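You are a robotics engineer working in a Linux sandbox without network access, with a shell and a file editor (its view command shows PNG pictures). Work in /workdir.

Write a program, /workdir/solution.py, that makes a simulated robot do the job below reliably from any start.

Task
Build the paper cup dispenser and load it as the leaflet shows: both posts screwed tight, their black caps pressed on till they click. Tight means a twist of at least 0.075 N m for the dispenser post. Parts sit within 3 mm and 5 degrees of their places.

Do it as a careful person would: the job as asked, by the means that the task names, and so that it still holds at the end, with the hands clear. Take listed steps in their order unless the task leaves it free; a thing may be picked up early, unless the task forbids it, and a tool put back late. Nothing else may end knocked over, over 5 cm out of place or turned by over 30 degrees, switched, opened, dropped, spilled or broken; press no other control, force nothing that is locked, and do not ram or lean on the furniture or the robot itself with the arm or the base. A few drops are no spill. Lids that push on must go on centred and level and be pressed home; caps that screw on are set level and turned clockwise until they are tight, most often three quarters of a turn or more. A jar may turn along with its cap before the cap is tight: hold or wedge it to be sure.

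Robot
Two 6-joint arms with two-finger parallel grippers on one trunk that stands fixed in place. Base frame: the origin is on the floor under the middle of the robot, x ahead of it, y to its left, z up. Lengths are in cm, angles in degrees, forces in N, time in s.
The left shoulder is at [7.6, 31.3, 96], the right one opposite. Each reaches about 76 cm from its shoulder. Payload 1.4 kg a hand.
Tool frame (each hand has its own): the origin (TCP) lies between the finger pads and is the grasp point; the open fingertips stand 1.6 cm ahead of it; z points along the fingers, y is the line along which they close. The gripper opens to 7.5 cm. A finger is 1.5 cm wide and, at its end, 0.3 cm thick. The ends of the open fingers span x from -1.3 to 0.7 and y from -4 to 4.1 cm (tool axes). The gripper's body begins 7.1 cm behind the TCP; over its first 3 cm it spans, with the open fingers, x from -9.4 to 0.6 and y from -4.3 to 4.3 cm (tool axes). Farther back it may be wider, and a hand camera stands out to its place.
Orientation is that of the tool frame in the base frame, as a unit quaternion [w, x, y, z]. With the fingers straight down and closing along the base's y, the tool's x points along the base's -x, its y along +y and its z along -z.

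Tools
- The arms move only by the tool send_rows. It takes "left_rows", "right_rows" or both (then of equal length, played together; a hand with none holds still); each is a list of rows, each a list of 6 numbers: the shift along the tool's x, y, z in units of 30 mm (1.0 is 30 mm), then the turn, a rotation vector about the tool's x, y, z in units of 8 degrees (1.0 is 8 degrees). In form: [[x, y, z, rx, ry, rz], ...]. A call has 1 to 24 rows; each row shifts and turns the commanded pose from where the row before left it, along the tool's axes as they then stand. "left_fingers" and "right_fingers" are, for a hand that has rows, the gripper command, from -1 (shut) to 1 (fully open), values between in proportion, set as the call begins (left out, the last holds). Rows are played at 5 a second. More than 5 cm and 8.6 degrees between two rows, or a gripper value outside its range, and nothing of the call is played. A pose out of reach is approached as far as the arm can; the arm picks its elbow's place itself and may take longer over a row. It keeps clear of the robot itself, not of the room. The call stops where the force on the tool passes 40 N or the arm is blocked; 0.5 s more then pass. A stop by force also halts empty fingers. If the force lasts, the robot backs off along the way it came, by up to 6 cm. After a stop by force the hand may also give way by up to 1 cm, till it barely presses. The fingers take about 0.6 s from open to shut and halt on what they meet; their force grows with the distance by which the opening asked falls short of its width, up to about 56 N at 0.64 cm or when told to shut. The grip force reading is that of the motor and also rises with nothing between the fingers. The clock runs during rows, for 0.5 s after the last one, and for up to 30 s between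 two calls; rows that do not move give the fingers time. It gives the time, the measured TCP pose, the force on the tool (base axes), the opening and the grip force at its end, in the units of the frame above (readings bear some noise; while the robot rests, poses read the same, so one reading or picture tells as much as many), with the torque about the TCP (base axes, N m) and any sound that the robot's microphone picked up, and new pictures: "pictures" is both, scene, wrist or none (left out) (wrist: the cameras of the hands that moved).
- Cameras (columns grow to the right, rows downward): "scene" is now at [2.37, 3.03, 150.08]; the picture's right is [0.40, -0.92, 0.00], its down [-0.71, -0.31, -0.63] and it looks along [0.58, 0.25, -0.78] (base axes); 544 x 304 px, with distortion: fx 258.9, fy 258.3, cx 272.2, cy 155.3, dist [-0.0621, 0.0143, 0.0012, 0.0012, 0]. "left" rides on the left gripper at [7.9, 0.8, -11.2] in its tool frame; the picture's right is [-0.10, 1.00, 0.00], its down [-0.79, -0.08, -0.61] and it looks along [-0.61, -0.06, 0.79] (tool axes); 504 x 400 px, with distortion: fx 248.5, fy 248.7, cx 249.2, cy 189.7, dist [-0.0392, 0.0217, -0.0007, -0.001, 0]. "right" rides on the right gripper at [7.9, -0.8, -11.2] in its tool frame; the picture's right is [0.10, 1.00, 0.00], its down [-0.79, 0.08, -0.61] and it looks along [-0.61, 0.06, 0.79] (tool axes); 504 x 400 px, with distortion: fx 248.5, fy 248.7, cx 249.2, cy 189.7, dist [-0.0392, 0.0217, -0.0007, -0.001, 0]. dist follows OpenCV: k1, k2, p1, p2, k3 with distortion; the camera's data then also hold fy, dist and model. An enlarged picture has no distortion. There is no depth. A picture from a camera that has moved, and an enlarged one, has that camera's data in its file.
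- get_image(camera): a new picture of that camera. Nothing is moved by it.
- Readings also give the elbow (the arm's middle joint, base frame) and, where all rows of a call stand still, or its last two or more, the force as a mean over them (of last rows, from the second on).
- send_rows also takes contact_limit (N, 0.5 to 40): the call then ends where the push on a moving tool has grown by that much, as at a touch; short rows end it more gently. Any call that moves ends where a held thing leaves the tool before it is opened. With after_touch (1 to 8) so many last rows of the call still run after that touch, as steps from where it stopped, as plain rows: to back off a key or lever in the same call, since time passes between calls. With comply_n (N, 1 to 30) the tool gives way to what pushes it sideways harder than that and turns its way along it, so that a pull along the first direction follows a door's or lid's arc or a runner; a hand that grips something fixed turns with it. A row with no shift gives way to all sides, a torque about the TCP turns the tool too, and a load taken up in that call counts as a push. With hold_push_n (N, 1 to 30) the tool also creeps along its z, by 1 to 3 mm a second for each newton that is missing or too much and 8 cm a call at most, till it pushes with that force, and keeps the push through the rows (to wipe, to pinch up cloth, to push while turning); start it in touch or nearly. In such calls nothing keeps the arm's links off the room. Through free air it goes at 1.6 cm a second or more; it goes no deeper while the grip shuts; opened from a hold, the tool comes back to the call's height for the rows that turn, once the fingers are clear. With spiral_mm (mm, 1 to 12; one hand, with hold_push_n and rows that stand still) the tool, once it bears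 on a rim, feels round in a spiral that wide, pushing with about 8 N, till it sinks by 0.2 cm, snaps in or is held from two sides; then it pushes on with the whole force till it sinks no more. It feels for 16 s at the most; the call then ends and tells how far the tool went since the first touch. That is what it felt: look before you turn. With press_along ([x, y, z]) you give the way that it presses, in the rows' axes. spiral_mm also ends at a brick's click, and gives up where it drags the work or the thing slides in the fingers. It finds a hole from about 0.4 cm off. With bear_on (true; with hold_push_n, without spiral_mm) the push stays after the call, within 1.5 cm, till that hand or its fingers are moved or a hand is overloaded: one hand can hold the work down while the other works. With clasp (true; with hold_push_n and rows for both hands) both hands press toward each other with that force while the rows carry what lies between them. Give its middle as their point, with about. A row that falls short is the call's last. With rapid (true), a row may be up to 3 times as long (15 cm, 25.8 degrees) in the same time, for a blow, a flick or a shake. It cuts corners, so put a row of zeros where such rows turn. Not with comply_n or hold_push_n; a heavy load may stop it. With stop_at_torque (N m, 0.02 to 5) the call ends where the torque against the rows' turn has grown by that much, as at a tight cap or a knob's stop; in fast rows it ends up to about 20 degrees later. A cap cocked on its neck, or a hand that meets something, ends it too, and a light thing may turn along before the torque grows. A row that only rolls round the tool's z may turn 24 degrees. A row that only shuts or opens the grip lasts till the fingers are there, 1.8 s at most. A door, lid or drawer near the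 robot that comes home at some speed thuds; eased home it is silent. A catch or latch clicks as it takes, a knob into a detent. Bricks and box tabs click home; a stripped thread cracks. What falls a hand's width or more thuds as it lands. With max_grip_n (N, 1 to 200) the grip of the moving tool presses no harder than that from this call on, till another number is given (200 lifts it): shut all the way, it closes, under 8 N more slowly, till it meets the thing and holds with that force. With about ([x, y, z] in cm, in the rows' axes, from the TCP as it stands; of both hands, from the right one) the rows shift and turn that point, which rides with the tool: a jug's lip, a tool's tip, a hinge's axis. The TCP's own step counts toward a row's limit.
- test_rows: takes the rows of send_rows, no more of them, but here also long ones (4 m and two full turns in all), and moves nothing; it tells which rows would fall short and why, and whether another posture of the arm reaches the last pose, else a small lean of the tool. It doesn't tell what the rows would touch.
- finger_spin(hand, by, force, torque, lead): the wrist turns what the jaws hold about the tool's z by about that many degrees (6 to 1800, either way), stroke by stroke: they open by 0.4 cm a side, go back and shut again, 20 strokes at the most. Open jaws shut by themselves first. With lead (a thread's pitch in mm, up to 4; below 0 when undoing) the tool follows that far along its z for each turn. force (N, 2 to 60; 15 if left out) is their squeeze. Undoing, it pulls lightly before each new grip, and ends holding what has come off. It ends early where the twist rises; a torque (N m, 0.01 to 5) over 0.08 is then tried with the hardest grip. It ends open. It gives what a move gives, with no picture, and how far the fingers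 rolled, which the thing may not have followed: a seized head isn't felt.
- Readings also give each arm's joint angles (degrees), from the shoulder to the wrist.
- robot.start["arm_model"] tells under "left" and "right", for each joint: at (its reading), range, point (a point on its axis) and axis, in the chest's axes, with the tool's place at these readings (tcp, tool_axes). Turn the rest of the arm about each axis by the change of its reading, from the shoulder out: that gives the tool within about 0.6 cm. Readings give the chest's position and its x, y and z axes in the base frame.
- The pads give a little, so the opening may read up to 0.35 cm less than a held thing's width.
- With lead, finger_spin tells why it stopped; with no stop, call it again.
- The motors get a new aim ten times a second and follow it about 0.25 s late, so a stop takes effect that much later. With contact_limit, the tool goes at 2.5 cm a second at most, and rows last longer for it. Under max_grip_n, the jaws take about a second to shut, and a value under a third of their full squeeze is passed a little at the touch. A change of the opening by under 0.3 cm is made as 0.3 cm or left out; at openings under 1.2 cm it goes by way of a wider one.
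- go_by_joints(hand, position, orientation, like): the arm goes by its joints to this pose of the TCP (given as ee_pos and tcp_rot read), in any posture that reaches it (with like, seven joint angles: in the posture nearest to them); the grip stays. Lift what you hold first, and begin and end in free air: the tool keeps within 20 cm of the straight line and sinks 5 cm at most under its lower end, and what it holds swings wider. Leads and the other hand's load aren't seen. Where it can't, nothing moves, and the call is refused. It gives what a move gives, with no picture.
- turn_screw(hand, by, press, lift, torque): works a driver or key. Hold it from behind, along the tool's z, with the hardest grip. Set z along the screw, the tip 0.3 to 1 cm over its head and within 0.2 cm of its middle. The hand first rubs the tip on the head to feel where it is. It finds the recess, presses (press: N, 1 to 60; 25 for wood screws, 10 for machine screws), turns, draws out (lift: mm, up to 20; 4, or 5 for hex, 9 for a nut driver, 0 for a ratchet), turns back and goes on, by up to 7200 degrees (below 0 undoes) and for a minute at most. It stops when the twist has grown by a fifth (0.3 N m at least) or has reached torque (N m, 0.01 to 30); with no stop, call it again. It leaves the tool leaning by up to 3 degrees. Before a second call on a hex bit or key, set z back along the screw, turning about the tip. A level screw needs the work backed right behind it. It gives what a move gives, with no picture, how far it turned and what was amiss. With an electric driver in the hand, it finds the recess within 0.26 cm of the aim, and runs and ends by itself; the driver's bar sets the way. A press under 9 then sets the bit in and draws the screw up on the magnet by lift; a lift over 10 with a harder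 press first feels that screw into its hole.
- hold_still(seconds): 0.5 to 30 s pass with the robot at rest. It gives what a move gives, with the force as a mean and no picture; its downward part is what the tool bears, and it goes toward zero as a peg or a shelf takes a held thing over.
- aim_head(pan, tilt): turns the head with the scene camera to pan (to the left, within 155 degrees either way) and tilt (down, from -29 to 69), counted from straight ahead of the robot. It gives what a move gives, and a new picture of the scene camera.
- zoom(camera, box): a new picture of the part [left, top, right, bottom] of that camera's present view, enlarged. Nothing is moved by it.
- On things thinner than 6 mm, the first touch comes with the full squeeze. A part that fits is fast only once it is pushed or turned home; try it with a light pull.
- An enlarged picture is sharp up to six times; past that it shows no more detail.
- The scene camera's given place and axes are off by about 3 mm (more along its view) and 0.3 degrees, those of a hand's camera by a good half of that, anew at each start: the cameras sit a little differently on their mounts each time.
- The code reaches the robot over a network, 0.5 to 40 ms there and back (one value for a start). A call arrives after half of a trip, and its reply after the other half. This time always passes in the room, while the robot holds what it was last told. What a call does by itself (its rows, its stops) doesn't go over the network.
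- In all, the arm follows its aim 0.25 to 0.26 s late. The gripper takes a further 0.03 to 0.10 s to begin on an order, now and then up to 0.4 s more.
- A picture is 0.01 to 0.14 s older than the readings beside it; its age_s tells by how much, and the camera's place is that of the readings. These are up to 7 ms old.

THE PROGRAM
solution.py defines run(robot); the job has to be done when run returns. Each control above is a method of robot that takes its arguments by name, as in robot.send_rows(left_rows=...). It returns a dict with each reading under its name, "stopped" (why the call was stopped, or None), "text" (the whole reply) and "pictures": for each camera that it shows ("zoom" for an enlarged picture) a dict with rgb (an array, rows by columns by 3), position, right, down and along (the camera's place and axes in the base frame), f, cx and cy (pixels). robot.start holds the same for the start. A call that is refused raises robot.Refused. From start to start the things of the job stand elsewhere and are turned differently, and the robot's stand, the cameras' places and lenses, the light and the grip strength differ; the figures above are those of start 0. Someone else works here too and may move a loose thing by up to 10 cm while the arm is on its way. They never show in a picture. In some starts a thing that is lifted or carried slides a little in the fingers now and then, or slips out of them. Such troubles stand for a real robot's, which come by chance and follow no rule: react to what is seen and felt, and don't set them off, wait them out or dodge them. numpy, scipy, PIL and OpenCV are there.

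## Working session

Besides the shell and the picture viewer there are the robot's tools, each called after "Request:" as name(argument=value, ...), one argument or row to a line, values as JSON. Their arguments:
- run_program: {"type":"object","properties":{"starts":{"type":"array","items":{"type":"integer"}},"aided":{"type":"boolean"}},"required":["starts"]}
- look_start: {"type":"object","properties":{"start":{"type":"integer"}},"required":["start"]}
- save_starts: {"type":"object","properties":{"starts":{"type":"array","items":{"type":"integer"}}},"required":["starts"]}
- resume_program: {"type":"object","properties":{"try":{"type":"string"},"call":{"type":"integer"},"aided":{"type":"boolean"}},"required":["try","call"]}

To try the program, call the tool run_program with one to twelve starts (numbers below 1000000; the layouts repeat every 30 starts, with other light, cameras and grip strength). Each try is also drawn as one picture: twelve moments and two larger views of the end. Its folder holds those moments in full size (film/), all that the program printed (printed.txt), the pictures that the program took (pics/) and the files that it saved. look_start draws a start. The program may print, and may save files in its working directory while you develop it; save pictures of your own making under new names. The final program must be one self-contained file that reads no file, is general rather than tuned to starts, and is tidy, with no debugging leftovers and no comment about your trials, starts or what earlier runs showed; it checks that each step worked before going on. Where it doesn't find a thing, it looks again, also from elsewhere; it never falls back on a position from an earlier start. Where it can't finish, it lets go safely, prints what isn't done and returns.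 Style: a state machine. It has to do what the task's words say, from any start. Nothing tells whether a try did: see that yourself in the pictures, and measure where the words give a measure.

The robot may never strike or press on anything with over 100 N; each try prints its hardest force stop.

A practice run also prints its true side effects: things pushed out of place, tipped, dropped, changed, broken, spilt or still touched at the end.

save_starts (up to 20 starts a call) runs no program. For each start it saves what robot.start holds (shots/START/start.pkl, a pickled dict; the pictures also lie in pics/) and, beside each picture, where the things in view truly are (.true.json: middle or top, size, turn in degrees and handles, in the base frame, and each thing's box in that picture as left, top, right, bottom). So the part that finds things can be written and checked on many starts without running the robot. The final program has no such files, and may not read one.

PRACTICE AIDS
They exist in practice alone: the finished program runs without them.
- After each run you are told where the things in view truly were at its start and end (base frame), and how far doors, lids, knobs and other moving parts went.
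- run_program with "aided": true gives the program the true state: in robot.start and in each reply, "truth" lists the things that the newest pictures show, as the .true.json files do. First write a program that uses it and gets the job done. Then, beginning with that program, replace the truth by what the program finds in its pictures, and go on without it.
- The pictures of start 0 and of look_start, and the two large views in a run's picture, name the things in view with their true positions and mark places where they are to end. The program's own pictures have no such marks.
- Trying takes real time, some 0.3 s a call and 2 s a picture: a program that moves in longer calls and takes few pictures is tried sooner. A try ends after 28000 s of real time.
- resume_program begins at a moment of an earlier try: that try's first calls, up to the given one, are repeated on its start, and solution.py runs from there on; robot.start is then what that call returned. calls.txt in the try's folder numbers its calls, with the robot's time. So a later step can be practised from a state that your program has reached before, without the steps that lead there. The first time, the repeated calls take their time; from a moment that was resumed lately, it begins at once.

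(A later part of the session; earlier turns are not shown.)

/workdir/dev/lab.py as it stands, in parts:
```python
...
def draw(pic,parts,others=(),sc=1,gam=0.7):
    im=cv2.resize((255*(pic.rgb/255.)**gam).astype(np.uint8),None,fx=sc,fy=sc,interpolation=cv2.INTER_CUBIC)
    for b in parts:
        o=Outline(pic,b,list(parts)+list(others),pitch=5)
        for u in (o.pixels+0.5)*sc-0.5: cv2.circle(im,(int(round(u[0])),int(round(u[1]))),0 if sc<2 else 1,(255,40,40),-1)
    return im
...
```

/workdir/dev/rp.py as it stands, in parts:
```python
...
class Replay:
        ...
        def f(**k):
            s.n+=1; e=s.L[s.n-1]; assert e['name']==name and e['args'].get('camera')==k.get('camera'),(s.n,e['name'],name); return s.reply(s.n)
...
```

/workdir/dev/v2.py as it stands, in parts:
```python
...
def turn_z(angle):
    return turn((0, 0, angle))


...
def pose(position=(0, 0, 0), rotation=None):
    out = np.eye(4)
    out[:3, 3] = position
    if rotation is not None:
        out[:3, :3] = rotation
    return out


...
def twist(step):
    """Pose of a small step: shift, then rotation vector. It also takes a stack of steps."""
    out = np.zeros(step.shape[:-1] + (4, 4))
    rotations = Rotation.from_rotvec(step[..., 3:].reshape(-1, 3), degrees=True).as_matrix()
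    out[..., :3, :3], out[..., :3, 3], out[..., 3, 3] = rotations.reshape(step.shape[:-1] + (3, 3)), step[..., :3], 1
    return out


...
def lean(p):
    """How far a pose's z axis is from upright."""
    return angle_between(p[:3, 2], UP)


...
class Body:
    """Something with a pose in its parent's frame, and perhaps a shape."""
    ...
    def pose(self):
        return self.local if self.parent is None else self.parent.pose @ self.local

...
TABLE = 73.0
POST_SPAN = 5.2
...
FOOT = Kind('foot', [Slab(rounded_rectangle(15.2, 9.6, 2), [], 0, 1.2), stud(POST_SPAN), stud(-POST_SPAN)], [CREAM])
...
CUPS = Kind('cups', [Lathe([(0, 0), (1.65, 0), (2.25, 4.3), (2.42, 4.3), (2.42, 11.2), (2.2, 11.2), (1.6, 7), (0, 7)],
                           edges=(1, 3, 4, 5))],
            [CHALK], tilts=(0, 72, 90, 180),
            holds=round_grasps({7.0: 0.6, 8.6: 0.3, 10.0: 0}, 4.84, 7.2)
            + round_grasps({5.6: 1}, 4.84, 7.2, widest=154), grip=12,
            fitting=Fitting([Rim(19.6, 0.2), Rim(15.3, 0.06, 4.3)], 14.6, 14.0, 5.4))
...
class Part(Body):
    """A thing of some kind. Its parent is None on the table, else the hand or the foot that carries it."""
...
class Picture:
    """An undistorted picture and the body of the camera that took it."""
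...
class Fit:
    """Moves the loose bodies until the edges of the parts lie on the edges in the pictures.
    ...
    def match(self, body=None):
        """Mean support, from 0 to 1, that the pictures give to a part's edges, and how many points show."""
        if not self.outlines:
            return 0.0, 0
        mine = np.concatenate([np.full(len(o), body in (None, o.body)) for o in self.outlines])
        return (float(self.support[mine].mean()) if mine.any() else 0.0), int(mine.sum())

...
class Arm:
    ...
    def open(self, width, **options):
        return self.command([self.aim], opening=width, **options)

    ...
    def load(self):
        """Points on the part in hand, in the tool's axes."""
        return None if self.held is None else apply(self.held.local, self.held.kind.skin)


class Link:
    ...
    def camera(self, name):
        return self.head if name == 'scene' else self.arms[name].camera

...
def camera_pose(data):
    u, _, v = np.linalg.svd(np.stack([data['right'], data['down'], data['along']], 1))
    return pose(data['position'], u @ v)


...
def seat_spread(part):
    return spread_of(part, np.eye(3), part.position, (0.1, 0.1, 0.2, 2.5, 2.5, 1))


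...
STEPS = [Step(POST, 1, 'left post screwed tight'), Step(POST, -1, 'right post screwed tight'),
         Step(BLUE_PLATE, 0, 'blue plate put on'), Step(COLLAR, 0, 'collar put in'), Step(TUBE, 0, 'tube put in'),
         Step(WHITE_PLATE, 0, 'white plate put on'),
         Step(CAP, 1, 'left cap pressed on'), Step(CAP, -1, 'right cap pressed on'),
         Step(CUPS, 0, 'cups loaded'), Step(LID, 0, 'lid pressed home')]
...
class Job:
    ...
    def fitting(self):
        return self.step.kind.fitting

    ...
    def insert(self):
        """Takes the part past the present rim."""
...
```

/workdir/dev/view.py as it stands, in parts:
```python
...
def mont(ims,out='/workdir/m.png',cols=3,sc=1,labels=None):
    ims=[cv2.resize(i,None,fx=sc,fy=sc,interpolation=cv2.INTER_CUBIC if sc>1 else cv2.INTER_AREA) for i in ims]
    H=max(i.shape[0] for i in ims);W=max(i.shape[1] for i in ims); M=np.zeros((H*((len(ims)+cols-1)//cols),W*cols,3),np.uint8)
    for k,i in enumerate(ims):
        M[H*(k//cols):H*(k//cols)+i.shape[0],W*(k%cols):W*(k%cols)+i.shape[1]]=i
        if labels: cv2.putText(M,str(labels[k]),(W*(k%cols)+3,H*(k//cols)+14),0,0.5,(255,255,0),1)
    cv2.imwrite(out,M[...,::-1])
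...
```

View /workdir/m.png

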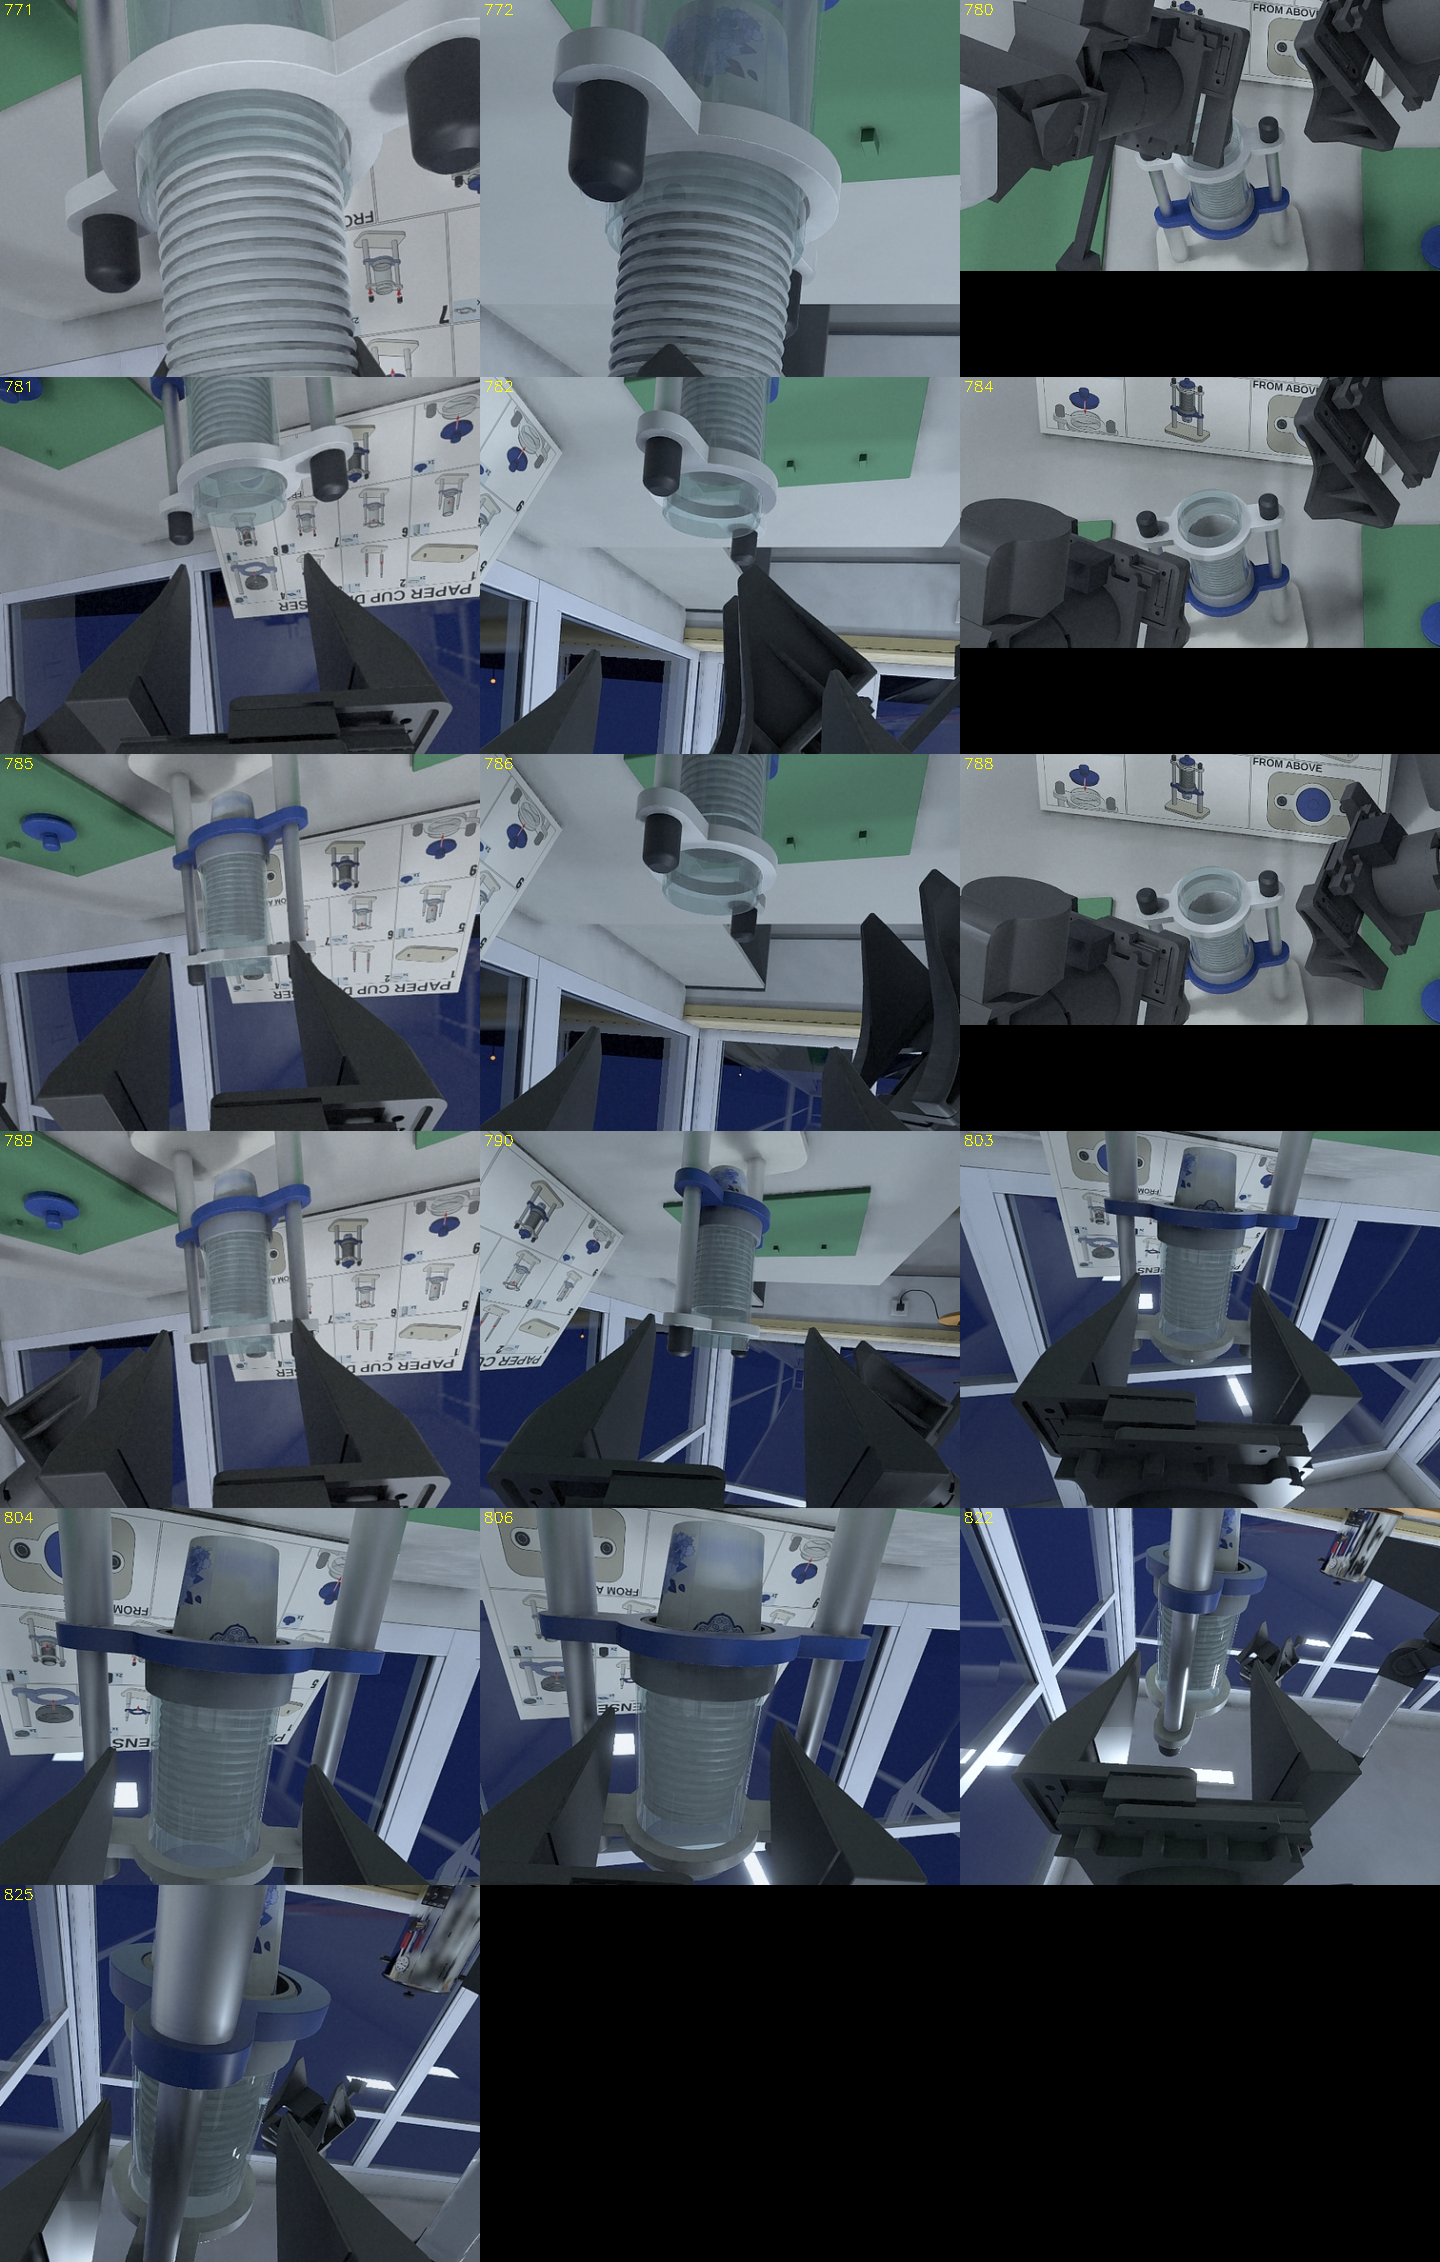

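```bash
cd /workdir && cat dev/lab.py | head -60; cat dev/rp.py; cat dev/devjob.py; cat dev/driver.py; ls runs/036_start401/pics | sort -n | tail -3; python - <<'E'
import glob,json
d='runs/036_start401'
ns=[int(l.split()[0]) for l in open(d+'/calls.txt') if l.split()[-1]=='zoom']
fs=sorted(glob.glob(d+'/pics/*_zoom.json'),key=lambda f:int(f.split('/')[-1].split('_')[0])); F=dict(zip(ns,fs))
print(F[785]); print(open(F[785]).read())
E
```

```text
import sys,glob; sys.path.insert(0,'/workdir/dev')
from view import *
import base as B
from rec import *
import os,importlib
_src='\n\n'.join(open(f).read() for f in sorted(glob.glob('/workdir/src/*.py')))
if not os.path.exists('/workdir/dev/core.py') or open('/workdir/dev/core.py').read()!=_src: open('/workdir/dev/core.py','w').write(_src)
from core import *
np.set_printoptions(precision=2,suppress=True,linewidth=170)
KEY={'foot':FOOT,'blue':BLUE_PLATE,'white':WHITE_PLATE,'collar':COLLAR,'tube':TUBE,'cup stack':CUPS,'lid':LID,'dispenser post':POST,'cap':CAP,'board':BOARD}
def bodies(truth):
    out=[]
    for t in truth:
        k=[v for a,v in KEY.items() if a in t['name']]
        if not k: continue
        k=k[-1]; Rm=turn_z(t['yaw'])@turn_x(t['tilt'])
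        out.append(Part(k,pose([*t['centre'][:2],t['foot_top_z'][0]],Rm) if t['tilt']<3 else pose(t['centre'],Rm)@pose((0,0,-k.height/2))))
    return out
def draw(pic,parts,others=(),sc=1,gam=0.7):
    im=cv2.resize((255*(pic.rgb/255.)**gam).astype(np.uint8),None,fx=sc,fy=sc,interpolation=cv2.INTER_CUBIC)
    for b in parts:
        o=Outline(pic,b,list(parts)+list(others),pitch=5)
        for u in (o.pixels+0.5)*sc-0.5: cv2.circle(im,(int(round(u[0])),int(round(u[1]))),0 if sc<2 else 1,(255,40,40),-1)
    return im
def world(link,truth,spread=0.06):
    bs=bodies(truth); W={}
    for b in sorted(bs,key=lambda b:-b.position[1]):
        n=b.name+('L' if b.name+'L' not in W else 'R') if b.name in('post','cap','board') else b.name.split()[0]
        W[n]=b; link.belief.reset(b,(spread,spread,0.02,0.05,0.05,0.5 if b.name in('foot','blue plate','white plate','board') else 0))
    return W
def corners(b,z=None):
    lo=np.min([s.low for s in b.shape],0); hi=np.max([s.high for s in b.shape],0)
    if z: lo[2],hi[2]=z
    return apply(b.pose,list(itertools.product(*zip(lo,hi))))
SHOTS=[]
def see(link,views,parts,others=(),keep=None):
    pics=[link.picture(n,p) for n,p in views]
    F=link.belief.fit(pics,parts,others); m=[F.match(p) for p in parts]; link.belief.accept(F)
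    if keep is not None:
        for p in pics: SHOTS.append(draw(p,parts,others)); cv2.imwrite('shot%02d_%s.png'%(len(SHOTS),keep),SHOTS[-1][...,::-1])
    return ' '.join('%s %.2f/%d'%(p.name,*x) for p,x in zip(parts,m) if x[1])
def truth_of(R,key,near=None):
    R.get_image(camera='scene'); ts=[t for t in R.truth if key in t['name']]
    return [(t['centre'],t['yaw'],t['tilt'],t['foot_top_z']) for t in ts]

def checkpoint(R,name,link,*objs):
    robot,link.robot=link.robot,None
    pickle.dump((link,objs),open('ck_%s.pkl'%name,'wb')); link.robot=robot; print('checkpoint',name,'call',len(R.log))
def restore(R,run,name):
    link,objs=pickle.load(open(glob.glob('/workdir/runs/%03d_*/ck_%s.pkl'%(run,name))[0],'rb')); link.robot=R
    return (link,*objs)
def run(robot):
    R=Rec(robot)
    try: go(R)
    finally: R.save()
def trace(run,side,first,last=10**6):
    L=load(run); Q=lambda r:(vec(*r[side+'_joint angles'])[[0,1,3,4,5,6]]-(0,0,0,0,90,0))*JOINT_SIGN[side]; C=forward(side,Q(L['start']))
    for i,e in enumerate(L['log']):
        rows=e['args'].get(side+'_rows',[])
        for r in rows: C=C@twist(np.array(r)*(3,3,3,8,8,8))
"""offline replay of a logged run from a checkpoint"""
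from devjob import *
import __main__,devjob
class Replay:
    class Refused(Exception): pass
    def __init__(s,run,n):
        s.dir=glob.glob('/workdir/runs/%s*'%run)[0]; s.L=pickle.load(open(s.dir+'/log.pkl','rb'))['log']; s.n=n; s.truth=None
        fs=sorted(glob.glob(s.dir+'/pics/*_zoom.png'),key=lambda f:int(f.split('/')[-1].split('_')[0])); ns=[k+1 for k,e in enumerate(s.L) if e['name']=='zoom']; assert len(fs)==len(ns),(len(fs),len(ns)); s.files=dict(zip(ns,fs))
    def reply(s,n):
        e=s.L[n-1]; r=dict(e['reply']); s.truth=r.get('truth') or s.truth
        r['pictures']={c:{**p,'rgb':cv2.imread(s.files[n])[...,::-1].copy()} for c,p in r['pictures'].items()}
        return r
    def __getattr__(s,name):
        def f(**k):
            s.n+=1; e=s.L[s.n-1]; assert e['name']==name and e['args'].get('camera')==k.get('camera'),(s.n,e['name'],name); return s.reply(s.n)
        return f
def cks(run,state): return [int(f.split('/ck_')[1][:4]) for f in sorted(glob.glob('/workdir/runs/%s*/ck_*_%s.pkl'%(run,state)))]
_L={}
class OldTransfer:
    def __new__(c,*a): return Transfer(*a) if len(a)==7 else Transfer(a[0],None,*a[1:])
class U(pickle.Unpickler):
    def find_class(s,m,n): return OldTransfer if n=='Transfer' else super().find_class(m,n)
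def ck(run,n):
    j=U(open(sorted(glob.glob('/workdir/runs/%s*/ck_%04d_*.pkl'%(run,n)))[0],'rb')).load()
    if run not in _L: _L.clear(); _L[run]=Replay(run,n)
    j.link.robot=_L[run]; j.link.robot.n=n
    for t in j.bench.parts: t.shape=t.kind.shape
    for a in j.arms.values():
        if not hasattr(a,'as_taken'): a.as_taken=a.held and a.held.local
        if not hasattr(a,'space'): a.space=a.space_at(a.pose); a.fell_short=False
    if not hasattr(j.planner,'random'): j.planner.random,j.planner.unrest=np.random.default_rng(0),0
    if not hasattr(j.planner,'regrets'): j.planner.regrets=[]
    if not hasattr(j.bench,'phantoms'): j.bench.phantoms=[]
    JOB[0]=j; return j
def true_axis(part):
    R=JOB[0].link.robot; ts=[t for t in R.truth if [v for a,v in KEY.items() if a in t['name']][-1:]==[part.kind]]
    if not ts: return None
    t=min(ts,key=lambda t:norm(t['centre']-part.middle)); return np.array(t['centre']),t['tilt']
import sys; sys.path.insert(0,'/workdir/dev')
from lab import *
import lab,traceback
JOB=[None]; OUT=[None]
def now(): j=JOB[0]; return j.base+len(j.link.robot.log)
def say(*a,loud=False):
    j=JOB[0]; line=' '.join(map(str,('[%d %.0fs]'%(now(),j.link.robot.last.get('time_s',0)),*a)))
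    OUT[0].write(line+'\n'); OUT[0].flush()
    if loud: print(line[:200],flush=True)
def truth(part):
    R=JOB[0].link.robot
    if not R.truth: return ''
    ts=[t for t in R.truth if [v for a,v in KEY.items() if a in t['name']][-1:]==[part.kind]]
    if not ts: return 'unseen'
    mid=part.middle if part.kind is not FOOT else part.position
    t=min(ts,key=lambda t:norm(t['centre']-mid)); return 'true-est %s tilt %s z0 %.1f'%(t['centre']-mid,t['tilt'],t['foot_top_z'][0]-TABLE)
def where(j):
    p=j.part
    if p is None or p.parent is None: return []
    return ['off',j.offset(),'lean %.1f yaw %.1f'%(lean(p.pose),0 if p.kind.round else wrap(azimuth((inverse(j.foot.pose)@p.pose)[:3,0]),180))]
def shoot(pictures,things,tag=''):
    j=JOB[0]
    for k,p in enumerate(pictures): cv2.imwrite('shot%04d_%d_%s%s.jpg'%(now(),k,j.state,tag),draw(p,things)[...,::-1],[1,90])
    j.link.robot.log[-1]['fit']=[(p.camera.pose.copy(),[(t.name,t.pose.copy()) for t in things],{s:(a.pose.copy(),a.opening) for s,a in j.arms.items()}) for p in pictures]
def wrap_(cls,name):
    def deco(g):
        f=getattr(cls,name); setattr(cls,name,lambda *a,**k:g(f,*a,**k))
    return deco
def install():
    @wrap_(Bench,'correct')
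    def _(f,b,pictures,expected=()):
        j=JOB[0]; p=j.part if j.part and j.part.located else b.foot; before=p.pose.copy(); foot=b.foot.pose.copy()
        try: fit=f(b,pictures,expected)
        except Setback: shoot(pictures,b.things,'_bad'); raise
        say('  look',[q.camera.name[0]+'%.0f'%(q.f/255) for q in pictures],'all %.2f'%fit.match()[0],p.name,'%.2f/%d'%fit.match(p),'moved',p.position-before[:3,3],'%.1f'%gap(before,p.pose)[1],*where(j),truth(p),*(['FOOT',b.foot.position-foot[:3,3]] if gap(foot,b.foot.pose)[0]>0.05 else []))
        shoot(pictures,b.things); return fit
    @wrap_(Bench,'best_of')
    def _(f,b,pictures,part,starts,spread):
        r=f(b,pictures,part,starts,spread); say('  best_of',part.name,'%.2f'%r,'from first %.2f %.1f'%gap(starts[0],part.pose),truth(part))
        if r<SEEN: shoot(pictures,b.besides(part)+[part],'_low')
        return r
    @wrap_(Search,'find')
    def _(f,s,kind):
        r=f(s,kind); say('  find',kind.name,'%.2f'%r.score,*([r.part.middle,'lean %.0f'%lean(r.part.pose),truth(r.part)] if r.part else [])); return r
    @wrap_(Bench,'check')
    def _(f,b):
        ts=b.things; r=f(b); say('  check',*['%s %.2f%s'%(t.name,t.score,'' if t.located else ' LOST') for t in ts if t.parent is None and t.kind is not LEAFLET],loud=any(not t.located for t in ts)); return r
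    for n in('settle','feed','wiggle','press'):
        @wrap_(Arm,n)
        def _(f,arm,*a,n=n,**k):
            r=f(arm,*a,**k); say('  ',n,r if not isinstance(r,dict) else a[1],*where(JOB[0]),'miss %s'%arm.miss(a[0],a[1] if len(a)>1 else (0,0,0)) if n in('settle','feed') else '','lag',arm.aim-arm.q-arm.bias); return r
    @wrap_(Arm,'command')
    def _(f,arm,*a,**k):
        r=f(arm,*a,**k); x=[l for l in extra(r) if 'stops so far' not in l]
        if x: say('   !',x,loud='torque' not in str(x) and 'snap' not in str(x))
        return r
class P(pickle.Pickler):
    def reducer_override(s,o):
        if isinstance(o,Kind): return getkind,(o.name,)
        if isinstance(o,Step): return getstep,(STEPS.index(o),)
        if isinstance(o,Rim): return getrim,[(k.name,i) for k in KINDS if k.fitting for i,r in enumerate(k.fitting.rims) if r is o][0]
        if isinstance(o,(Lathe,Slab)) and id(o) in SOLIDS: return getsolid,SOLIDS[id(o)]
        return NotImplemented
SOLIDS={id(s):(k.name,i) for k in KINDS for i,s in enumerate(k.shape)}
def getkind(n): return [k for k in KINDS if k.name==n][0]
def getsolid(n,i): return getkind(n).shape[i]
def getstep(i): return STEPS[i]
def getrim(n,i): return getkind(n).fitting.rims[i]
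def drive(robot,resume=None,until=None,hook=None):
    R=Rec(robot); OUT[0]=open('trace.txt','w')
    if resume:
        job=pickle.load(open(sorted(glob.glob('/workdir/runs/%s*/ck_%04d_*.pkl'%resume))[0],'rb')); job.link.robot=R; job.base=resume[1]; state=getattr(job,job.state)
        for t in job.bench.parts: t.shape=t.kind.shape
    else: job=Job(R); job.base=0; state=job.start
    JOB[0]=job; install()
    try:
        if hook: state=hook(job) or state
        while state:
            job.state=state.__name__; n=now(); job.link.robot=None
            if job.state not in('choose','look_ahead') and not glob.glob('ck_%04d_*'%n): P(open('ck_%04d_%s.pkl'%(n,job.state),'wb')).dump(job)
            job.link.robot=R
            if until and until(job): break
            g=job.plan and job.plan.grasp
            say(job.state.upper(),*([job.part.name,job.arm.side,'w %.1f'%g.width,'at',g.tool[:3,3],'tilt %.0f cost %.1f'%(angle_between(g.tool[:3,2],-UP)*np.sign(g.tool[0,2]),job.plan.cost),'' if job.plan.direct else 'RELAY'] if job.state in('pick','carry') else ['opening',job.arm.opening] if job.state=='lift' else ['turned %.0f'%job.turned] if job.state=='release' else []))
            try: state=state()
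            except (Setback,robot.Refused) as e: say('SETBACK in',job.state,job.step.kind.name,e); print('[%d] %s:'%(now(),job.state),end=' '); state=job.after(e)
        say('END fitted',len(job.fitted),loud=True)
    except Exception: traceback.print_exc(file=sys.stdout)
    finally: R.save()
import sys; sys.path.insert(0,'/workdir/dev')
from exp import go
def run(robot): go(robot)
995_zoom.png
997_zoom.json
997_zoom.png
runs/036_start401/pics/834_zoom.json
{"position": [25.24, 21.61, 91.83], "right": [0.4299, 0.9016, 0.0482], "down": [-0.0138, -0.0468, 0.9988], "along": [0.9028, -0.43, -0.0076], "f": 315.1, "cx": 236.5, "cy": 243.6, "age_s": 0.097}
```

```bash
cd /workdir && cat > dev/cup401.py <<'E'
import sys,json; sys.path.insert(0,'/workdir/dev')
from lab import *
def zooms(run):
    d=glob.glob('/workdir/runs/%s*'%run)[0]
    ns=[int(l.split()[0]) for l in open(d+'/calls.txt') if l.split()[-1]=='zoom']
    fs=sorted(glob.glob(d+'/pics/*_zoom.png'),key=lambda f:int(f.split('/')[-1].split('_')[0])); return dict(zip(ns,fs))
def pic(f):
    data=json.load(open(f[:-3]+'json')); data['rgb']=cv2.imread(f)[...,::-1].copy()
    return Picture(data,Body('cam',camera_pose(data)))
def built(x,y,yaw):
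    foot=Part(FOOT,pose((x,y,TABLE),turn_z(yaw))); out=[foot]
    for k,s,_ in STEPS[:8]:
        p=Part(k,pose((s*POST_SPAN,0,k.fitting.seat))); p.parent=foot; out.append(p)
    return out
def register(p,things):
    cam=p.camera; best=None; c0=cam.local.copy(); rng=np.random.default_rng(0)
    for k in range(14):
        cam.local=c0@twist(rng.normal(0,1,6)*(0.3,0.3,0.3,1.5,1.5,1.5)*(k>0))
        for s in (1,0.3): f=Fit([p],things,[cam],np.diag((0.6,0.6,0.6,2.5,2.5,2.5))*s)
        if best is None or f.match()[0]>best[0]: best=(f.match()[0],cam.local.copy())
    cam.local=best[1]; return best[0]
if __name__=='__main__':
    F=zooms('036_start401'); T=built(48.3,11.1,-80); P={}
    for n in (780,781,782,784,785,786,788,789,790):
        P[n]=pic(F[n]); print(n,'%.2f'%register(P[n],T))
    pickle.dump({n:p.camera.local for n,p in P.items()},open('/tmp/cams401.pkl','wb'))
    cups=Part(CUPS,pose((0,0,5.4))); cups.parent=T[0]
    mont([draw(P[n],T+[cups]) for n in P],labels=list(map(str,P)))
E
OMP_NUM_THREADS=1 timeout 500 python dev/cup401.py
```

```text
780 0.45
781 0.44
782 0.52
784 0.47
785 0.47
786 0.54
788 0.47
789 0.46
790 0.47
```

View /workdir/m.png

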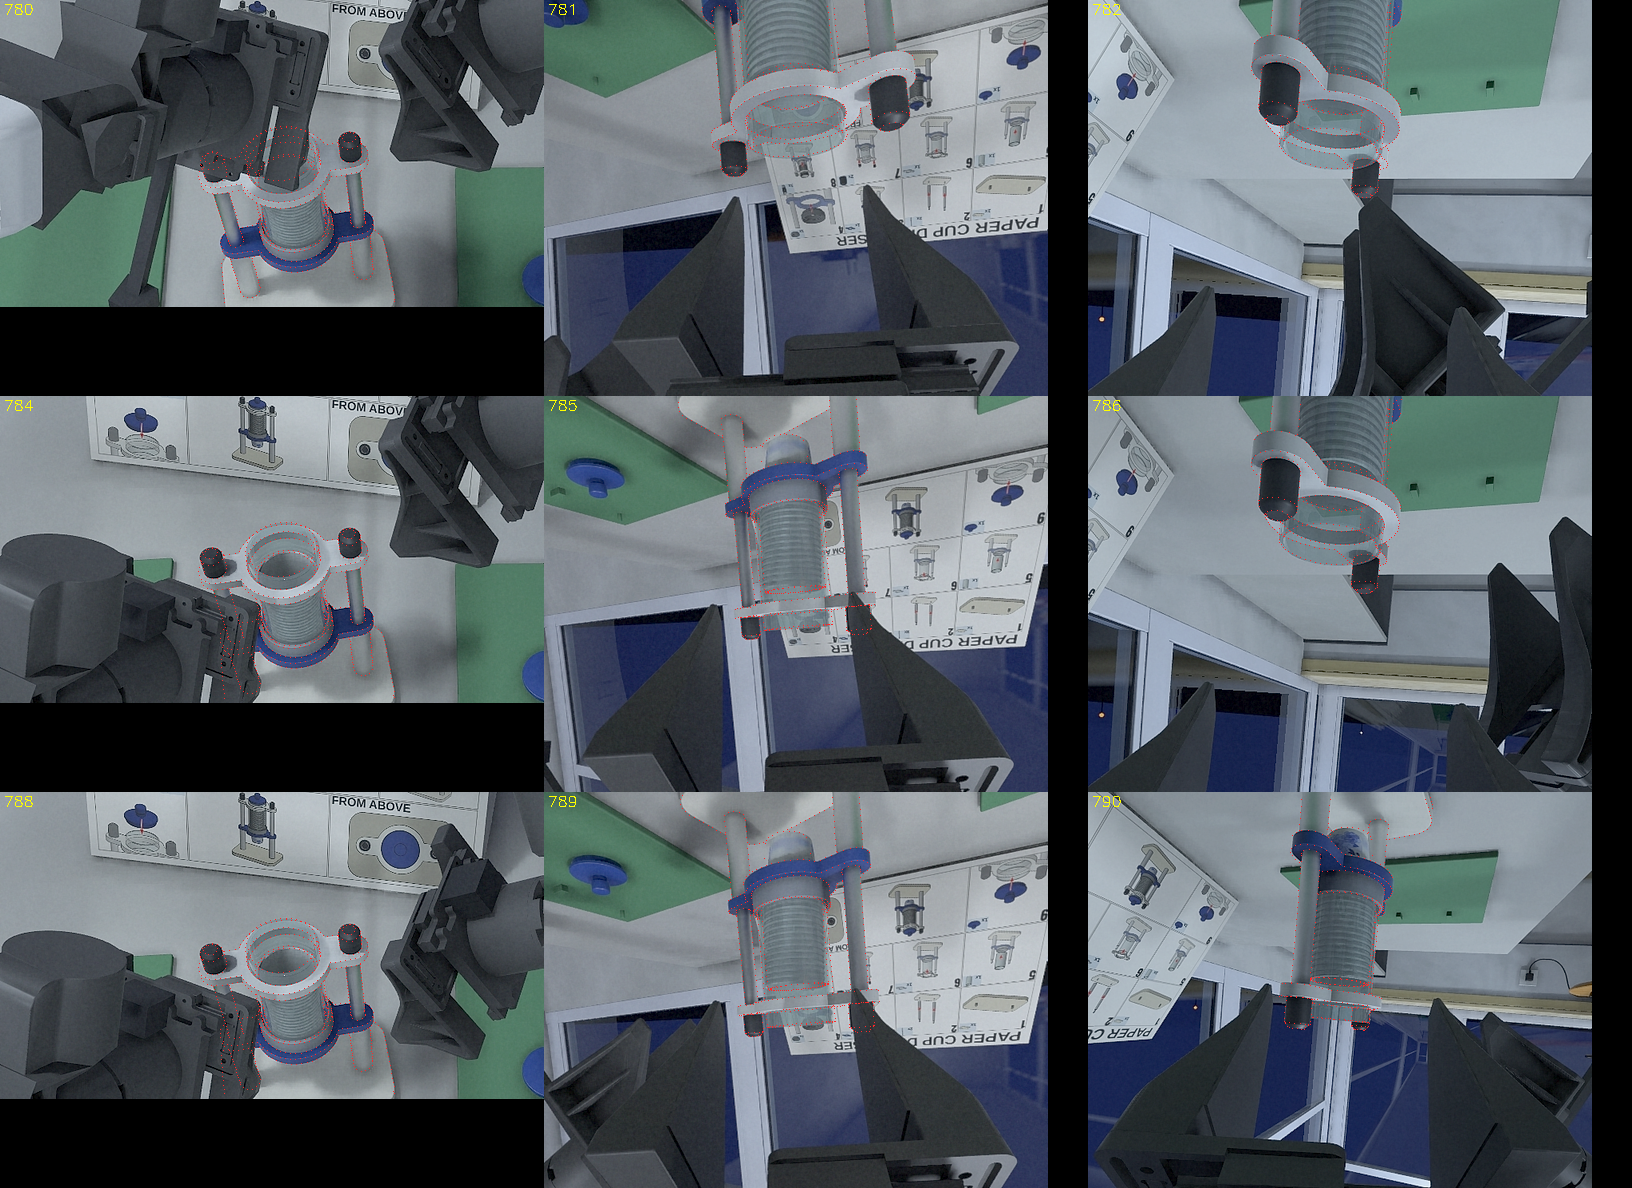

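```bash
cd /workdir && cat > /tmp/c2.py <<'E'
import sys; sys.path.insert(0,'/workdir/dev')
from cup401 import *
F=zooms('036_start401'); T=built(48.3,11.1,-80); C=pickle.load(open('/tmp/cams401.pkl','rb')); P={}
for n in C: P[n]=pic(F[n]); P[n].camera.local=C[n]
cups=Part(CUPS,pose((0,0,5.4))); cups.parent=T[0]
for grp in ((780,781,782),(784,785,786),(788,789,790)):
    out=[]
    for h,search in [(0,False)]+[(h,True) for h in [0,0.4,0.8,*np.arange(1.4,15,0.8)]]:
        cups.local=pose((0,0,5.4+h)); s,c=Fit([P[n] for n in grp],[cups],[cups],seat_spread(cups),T,search).match()
        out.append('%.1f>%.2f l%.0f %.2f/%d'%(h,cups.local[2,3]-5.4,lean(cups.pose),s,c))
    print(grp,' | '.join(out))
E
OMP_NUM_THREADS=1 timeout 500 python /tmp/c2.py; grep -h -A6 "INSPECT" runs/03[1-4]*/trace.txt | grep "best_of cups" | awk '{print $5,$8,$9,$11,$12,$13}' | tr '\n' ';' | cut -c1-2500
```

```text
(780, 781, 782) 0.0>0.04 l2 0.31/139 | 0.0>0.08 l1 0.29/136 | 0.4>0.04 l2 0.30/138 | 0.8>1.24 l1 0.29/164 | 1.4>1.25 l1 0.29/166 | 2.2>2.04 l2 0.28/234 | 3.0>3.27 l3 0.25/260 | 3.8>3.31 l3 0.26/260 | 4.6>4.71 l2 0.19/299 | 5.4>5.62 l3 0.20/311 | 6.2>6.09 l2 0.17/316 | 7.0>6.59 l2 0.19/315 | 7.8>7.87 l3 0.19/318 | 8.6>8.47 l0 0.21/351 | 9.4>9.68 l3 0.20/307 | 10.2>9.75 l5 0.18/307 | 11.0>10.59 l1 0.19/310 | 11.8>11.21 l6 0.17/306 | 12.6>12.38 l2 0.15/341 | 13.4>13.71 l4 0.13/352 | 14.2>13.77 l3 0.18/320
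(784, 785, 786) 0.0>0.03 l3 0.40/169 | 0.0>0.03 l3 0.40/170 | 0.4>0.04 l3 0.40/169 | 0.8>0.90 l1 0.31/162 | 1.4>1.28 l2 0.31/151 | 2.2>1.71 l2 0.31/202 | 3.0>3.14 l2 0.33/254 | 3.8>3.31 l3 0.27/228 | 4.6>4.30 l5 0.20/264 | 5.4>5.30 l1 0.16/261 | 6.2>6.40 l2 0.13/268 | 7.0>7.81 l1 0.21/269 | 7.8>7.85 l1 0.21/266 | 8.6>8.82 l5 0.24/284 | 9.4>8.80 l4 0.23/290 | 10.2>10.17 l5 0.22/298 | 11.0>10.46 l7 0.21/298 | 11.8>11.98 l5 0.15/306 | 12.6>12.46 l0 0.19/310 | 13.4>13.05 l3 0.13/323 | 14.2>14.15 l6 0.10/333
(788, 789, 790) 0.0>0.02 l3 0.40/195 | 0.0>0.02 l3 0.40/195 | 0.4>0.03 l3 0.41/198 | 0.8>0.88 l1 0.37/185 | 1.4>1.62 l2 0.35/190 | 2.2>1.65 l3 0.34/183 | 3.0>3.08 l1 0.40/230 | 3.8>3.08 l2 0.40/230 | 4.6>4.41 l6 0.20/261 | 5.4>5.32 l3 0.19/225 | 6.2>6.71 l5 0.18/222 | 7.0>7.61 l4 0.22/225 | 7.8>7.63 l4 0.22/226 | 8.6>8.63 l3 0.17/207 | 9.4>8.85 l4 0.21/224 | 10.2>10.17 l6 0.19/229 | 11.0>10.75 l8 0.17/236 | 11.8>12.01 l5 0.19/237 | 12.6>12.23 l4 0.15/222 | 13.4>12.99 l2 0.16/250 | 14.2>14.35 l3 0.13/254
0.44 0.16 0.3 [ 0.24 0.36;0.39 0.17 0.7 [ 0.12 0.11;0.35 0.22 0.7 [ 0.1 -0.45;0.40 0.15 1.0 [ 0.95 -0.09;0.41 0.27 1.8 [-0.34 0.35 -0.08];0.41 0.24 2.1 [-0.15 -0.24 -0.1;0.32 0.25 1.5 [ 0. -0.16;0.35 0.31 2.7 [-1.29 0.1 -0.25];0.38 0.16 0.8 [ 0.21 -0.1;0.41 0.26 1.5 [ 0.79 0.2;0.38 0.22 1.4 [ 0.43 0.11;0.39 0.16 0.6 [ 0.4 -0.24;0.38 0.27 0.5 [ 0.32 0.14;0.38 0.14 0.4 [-0.15 0.22 -0.08];0.46 0.18 1.1 [ 0.64 -0.33;0.41 0.14 0.8 [ 0.23 0.2;0.45 0.17 0.5 [-0.12 0.07 -0.12];0.41 0.20 0.5 [-0.38 0.02 -0.14];0.28 12.53 2.3 [ 0.06 0.63;0.36 0.17 0.7 [ 0.02 0.34;0.39 0.19 0.8 [-0.43 0.46 -0.14];0.36 0.37 1.7 [ 0.72 -0.04;0.25 12.63 2.3 [ 0.85 0.2;0.33 0.14 0.6 [ 0.64 -0.14;0.47 0.20 1.2 [-0. -0.02 -0.18];0.44 0.13 1.0 [ 0.54 -0.17;
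```

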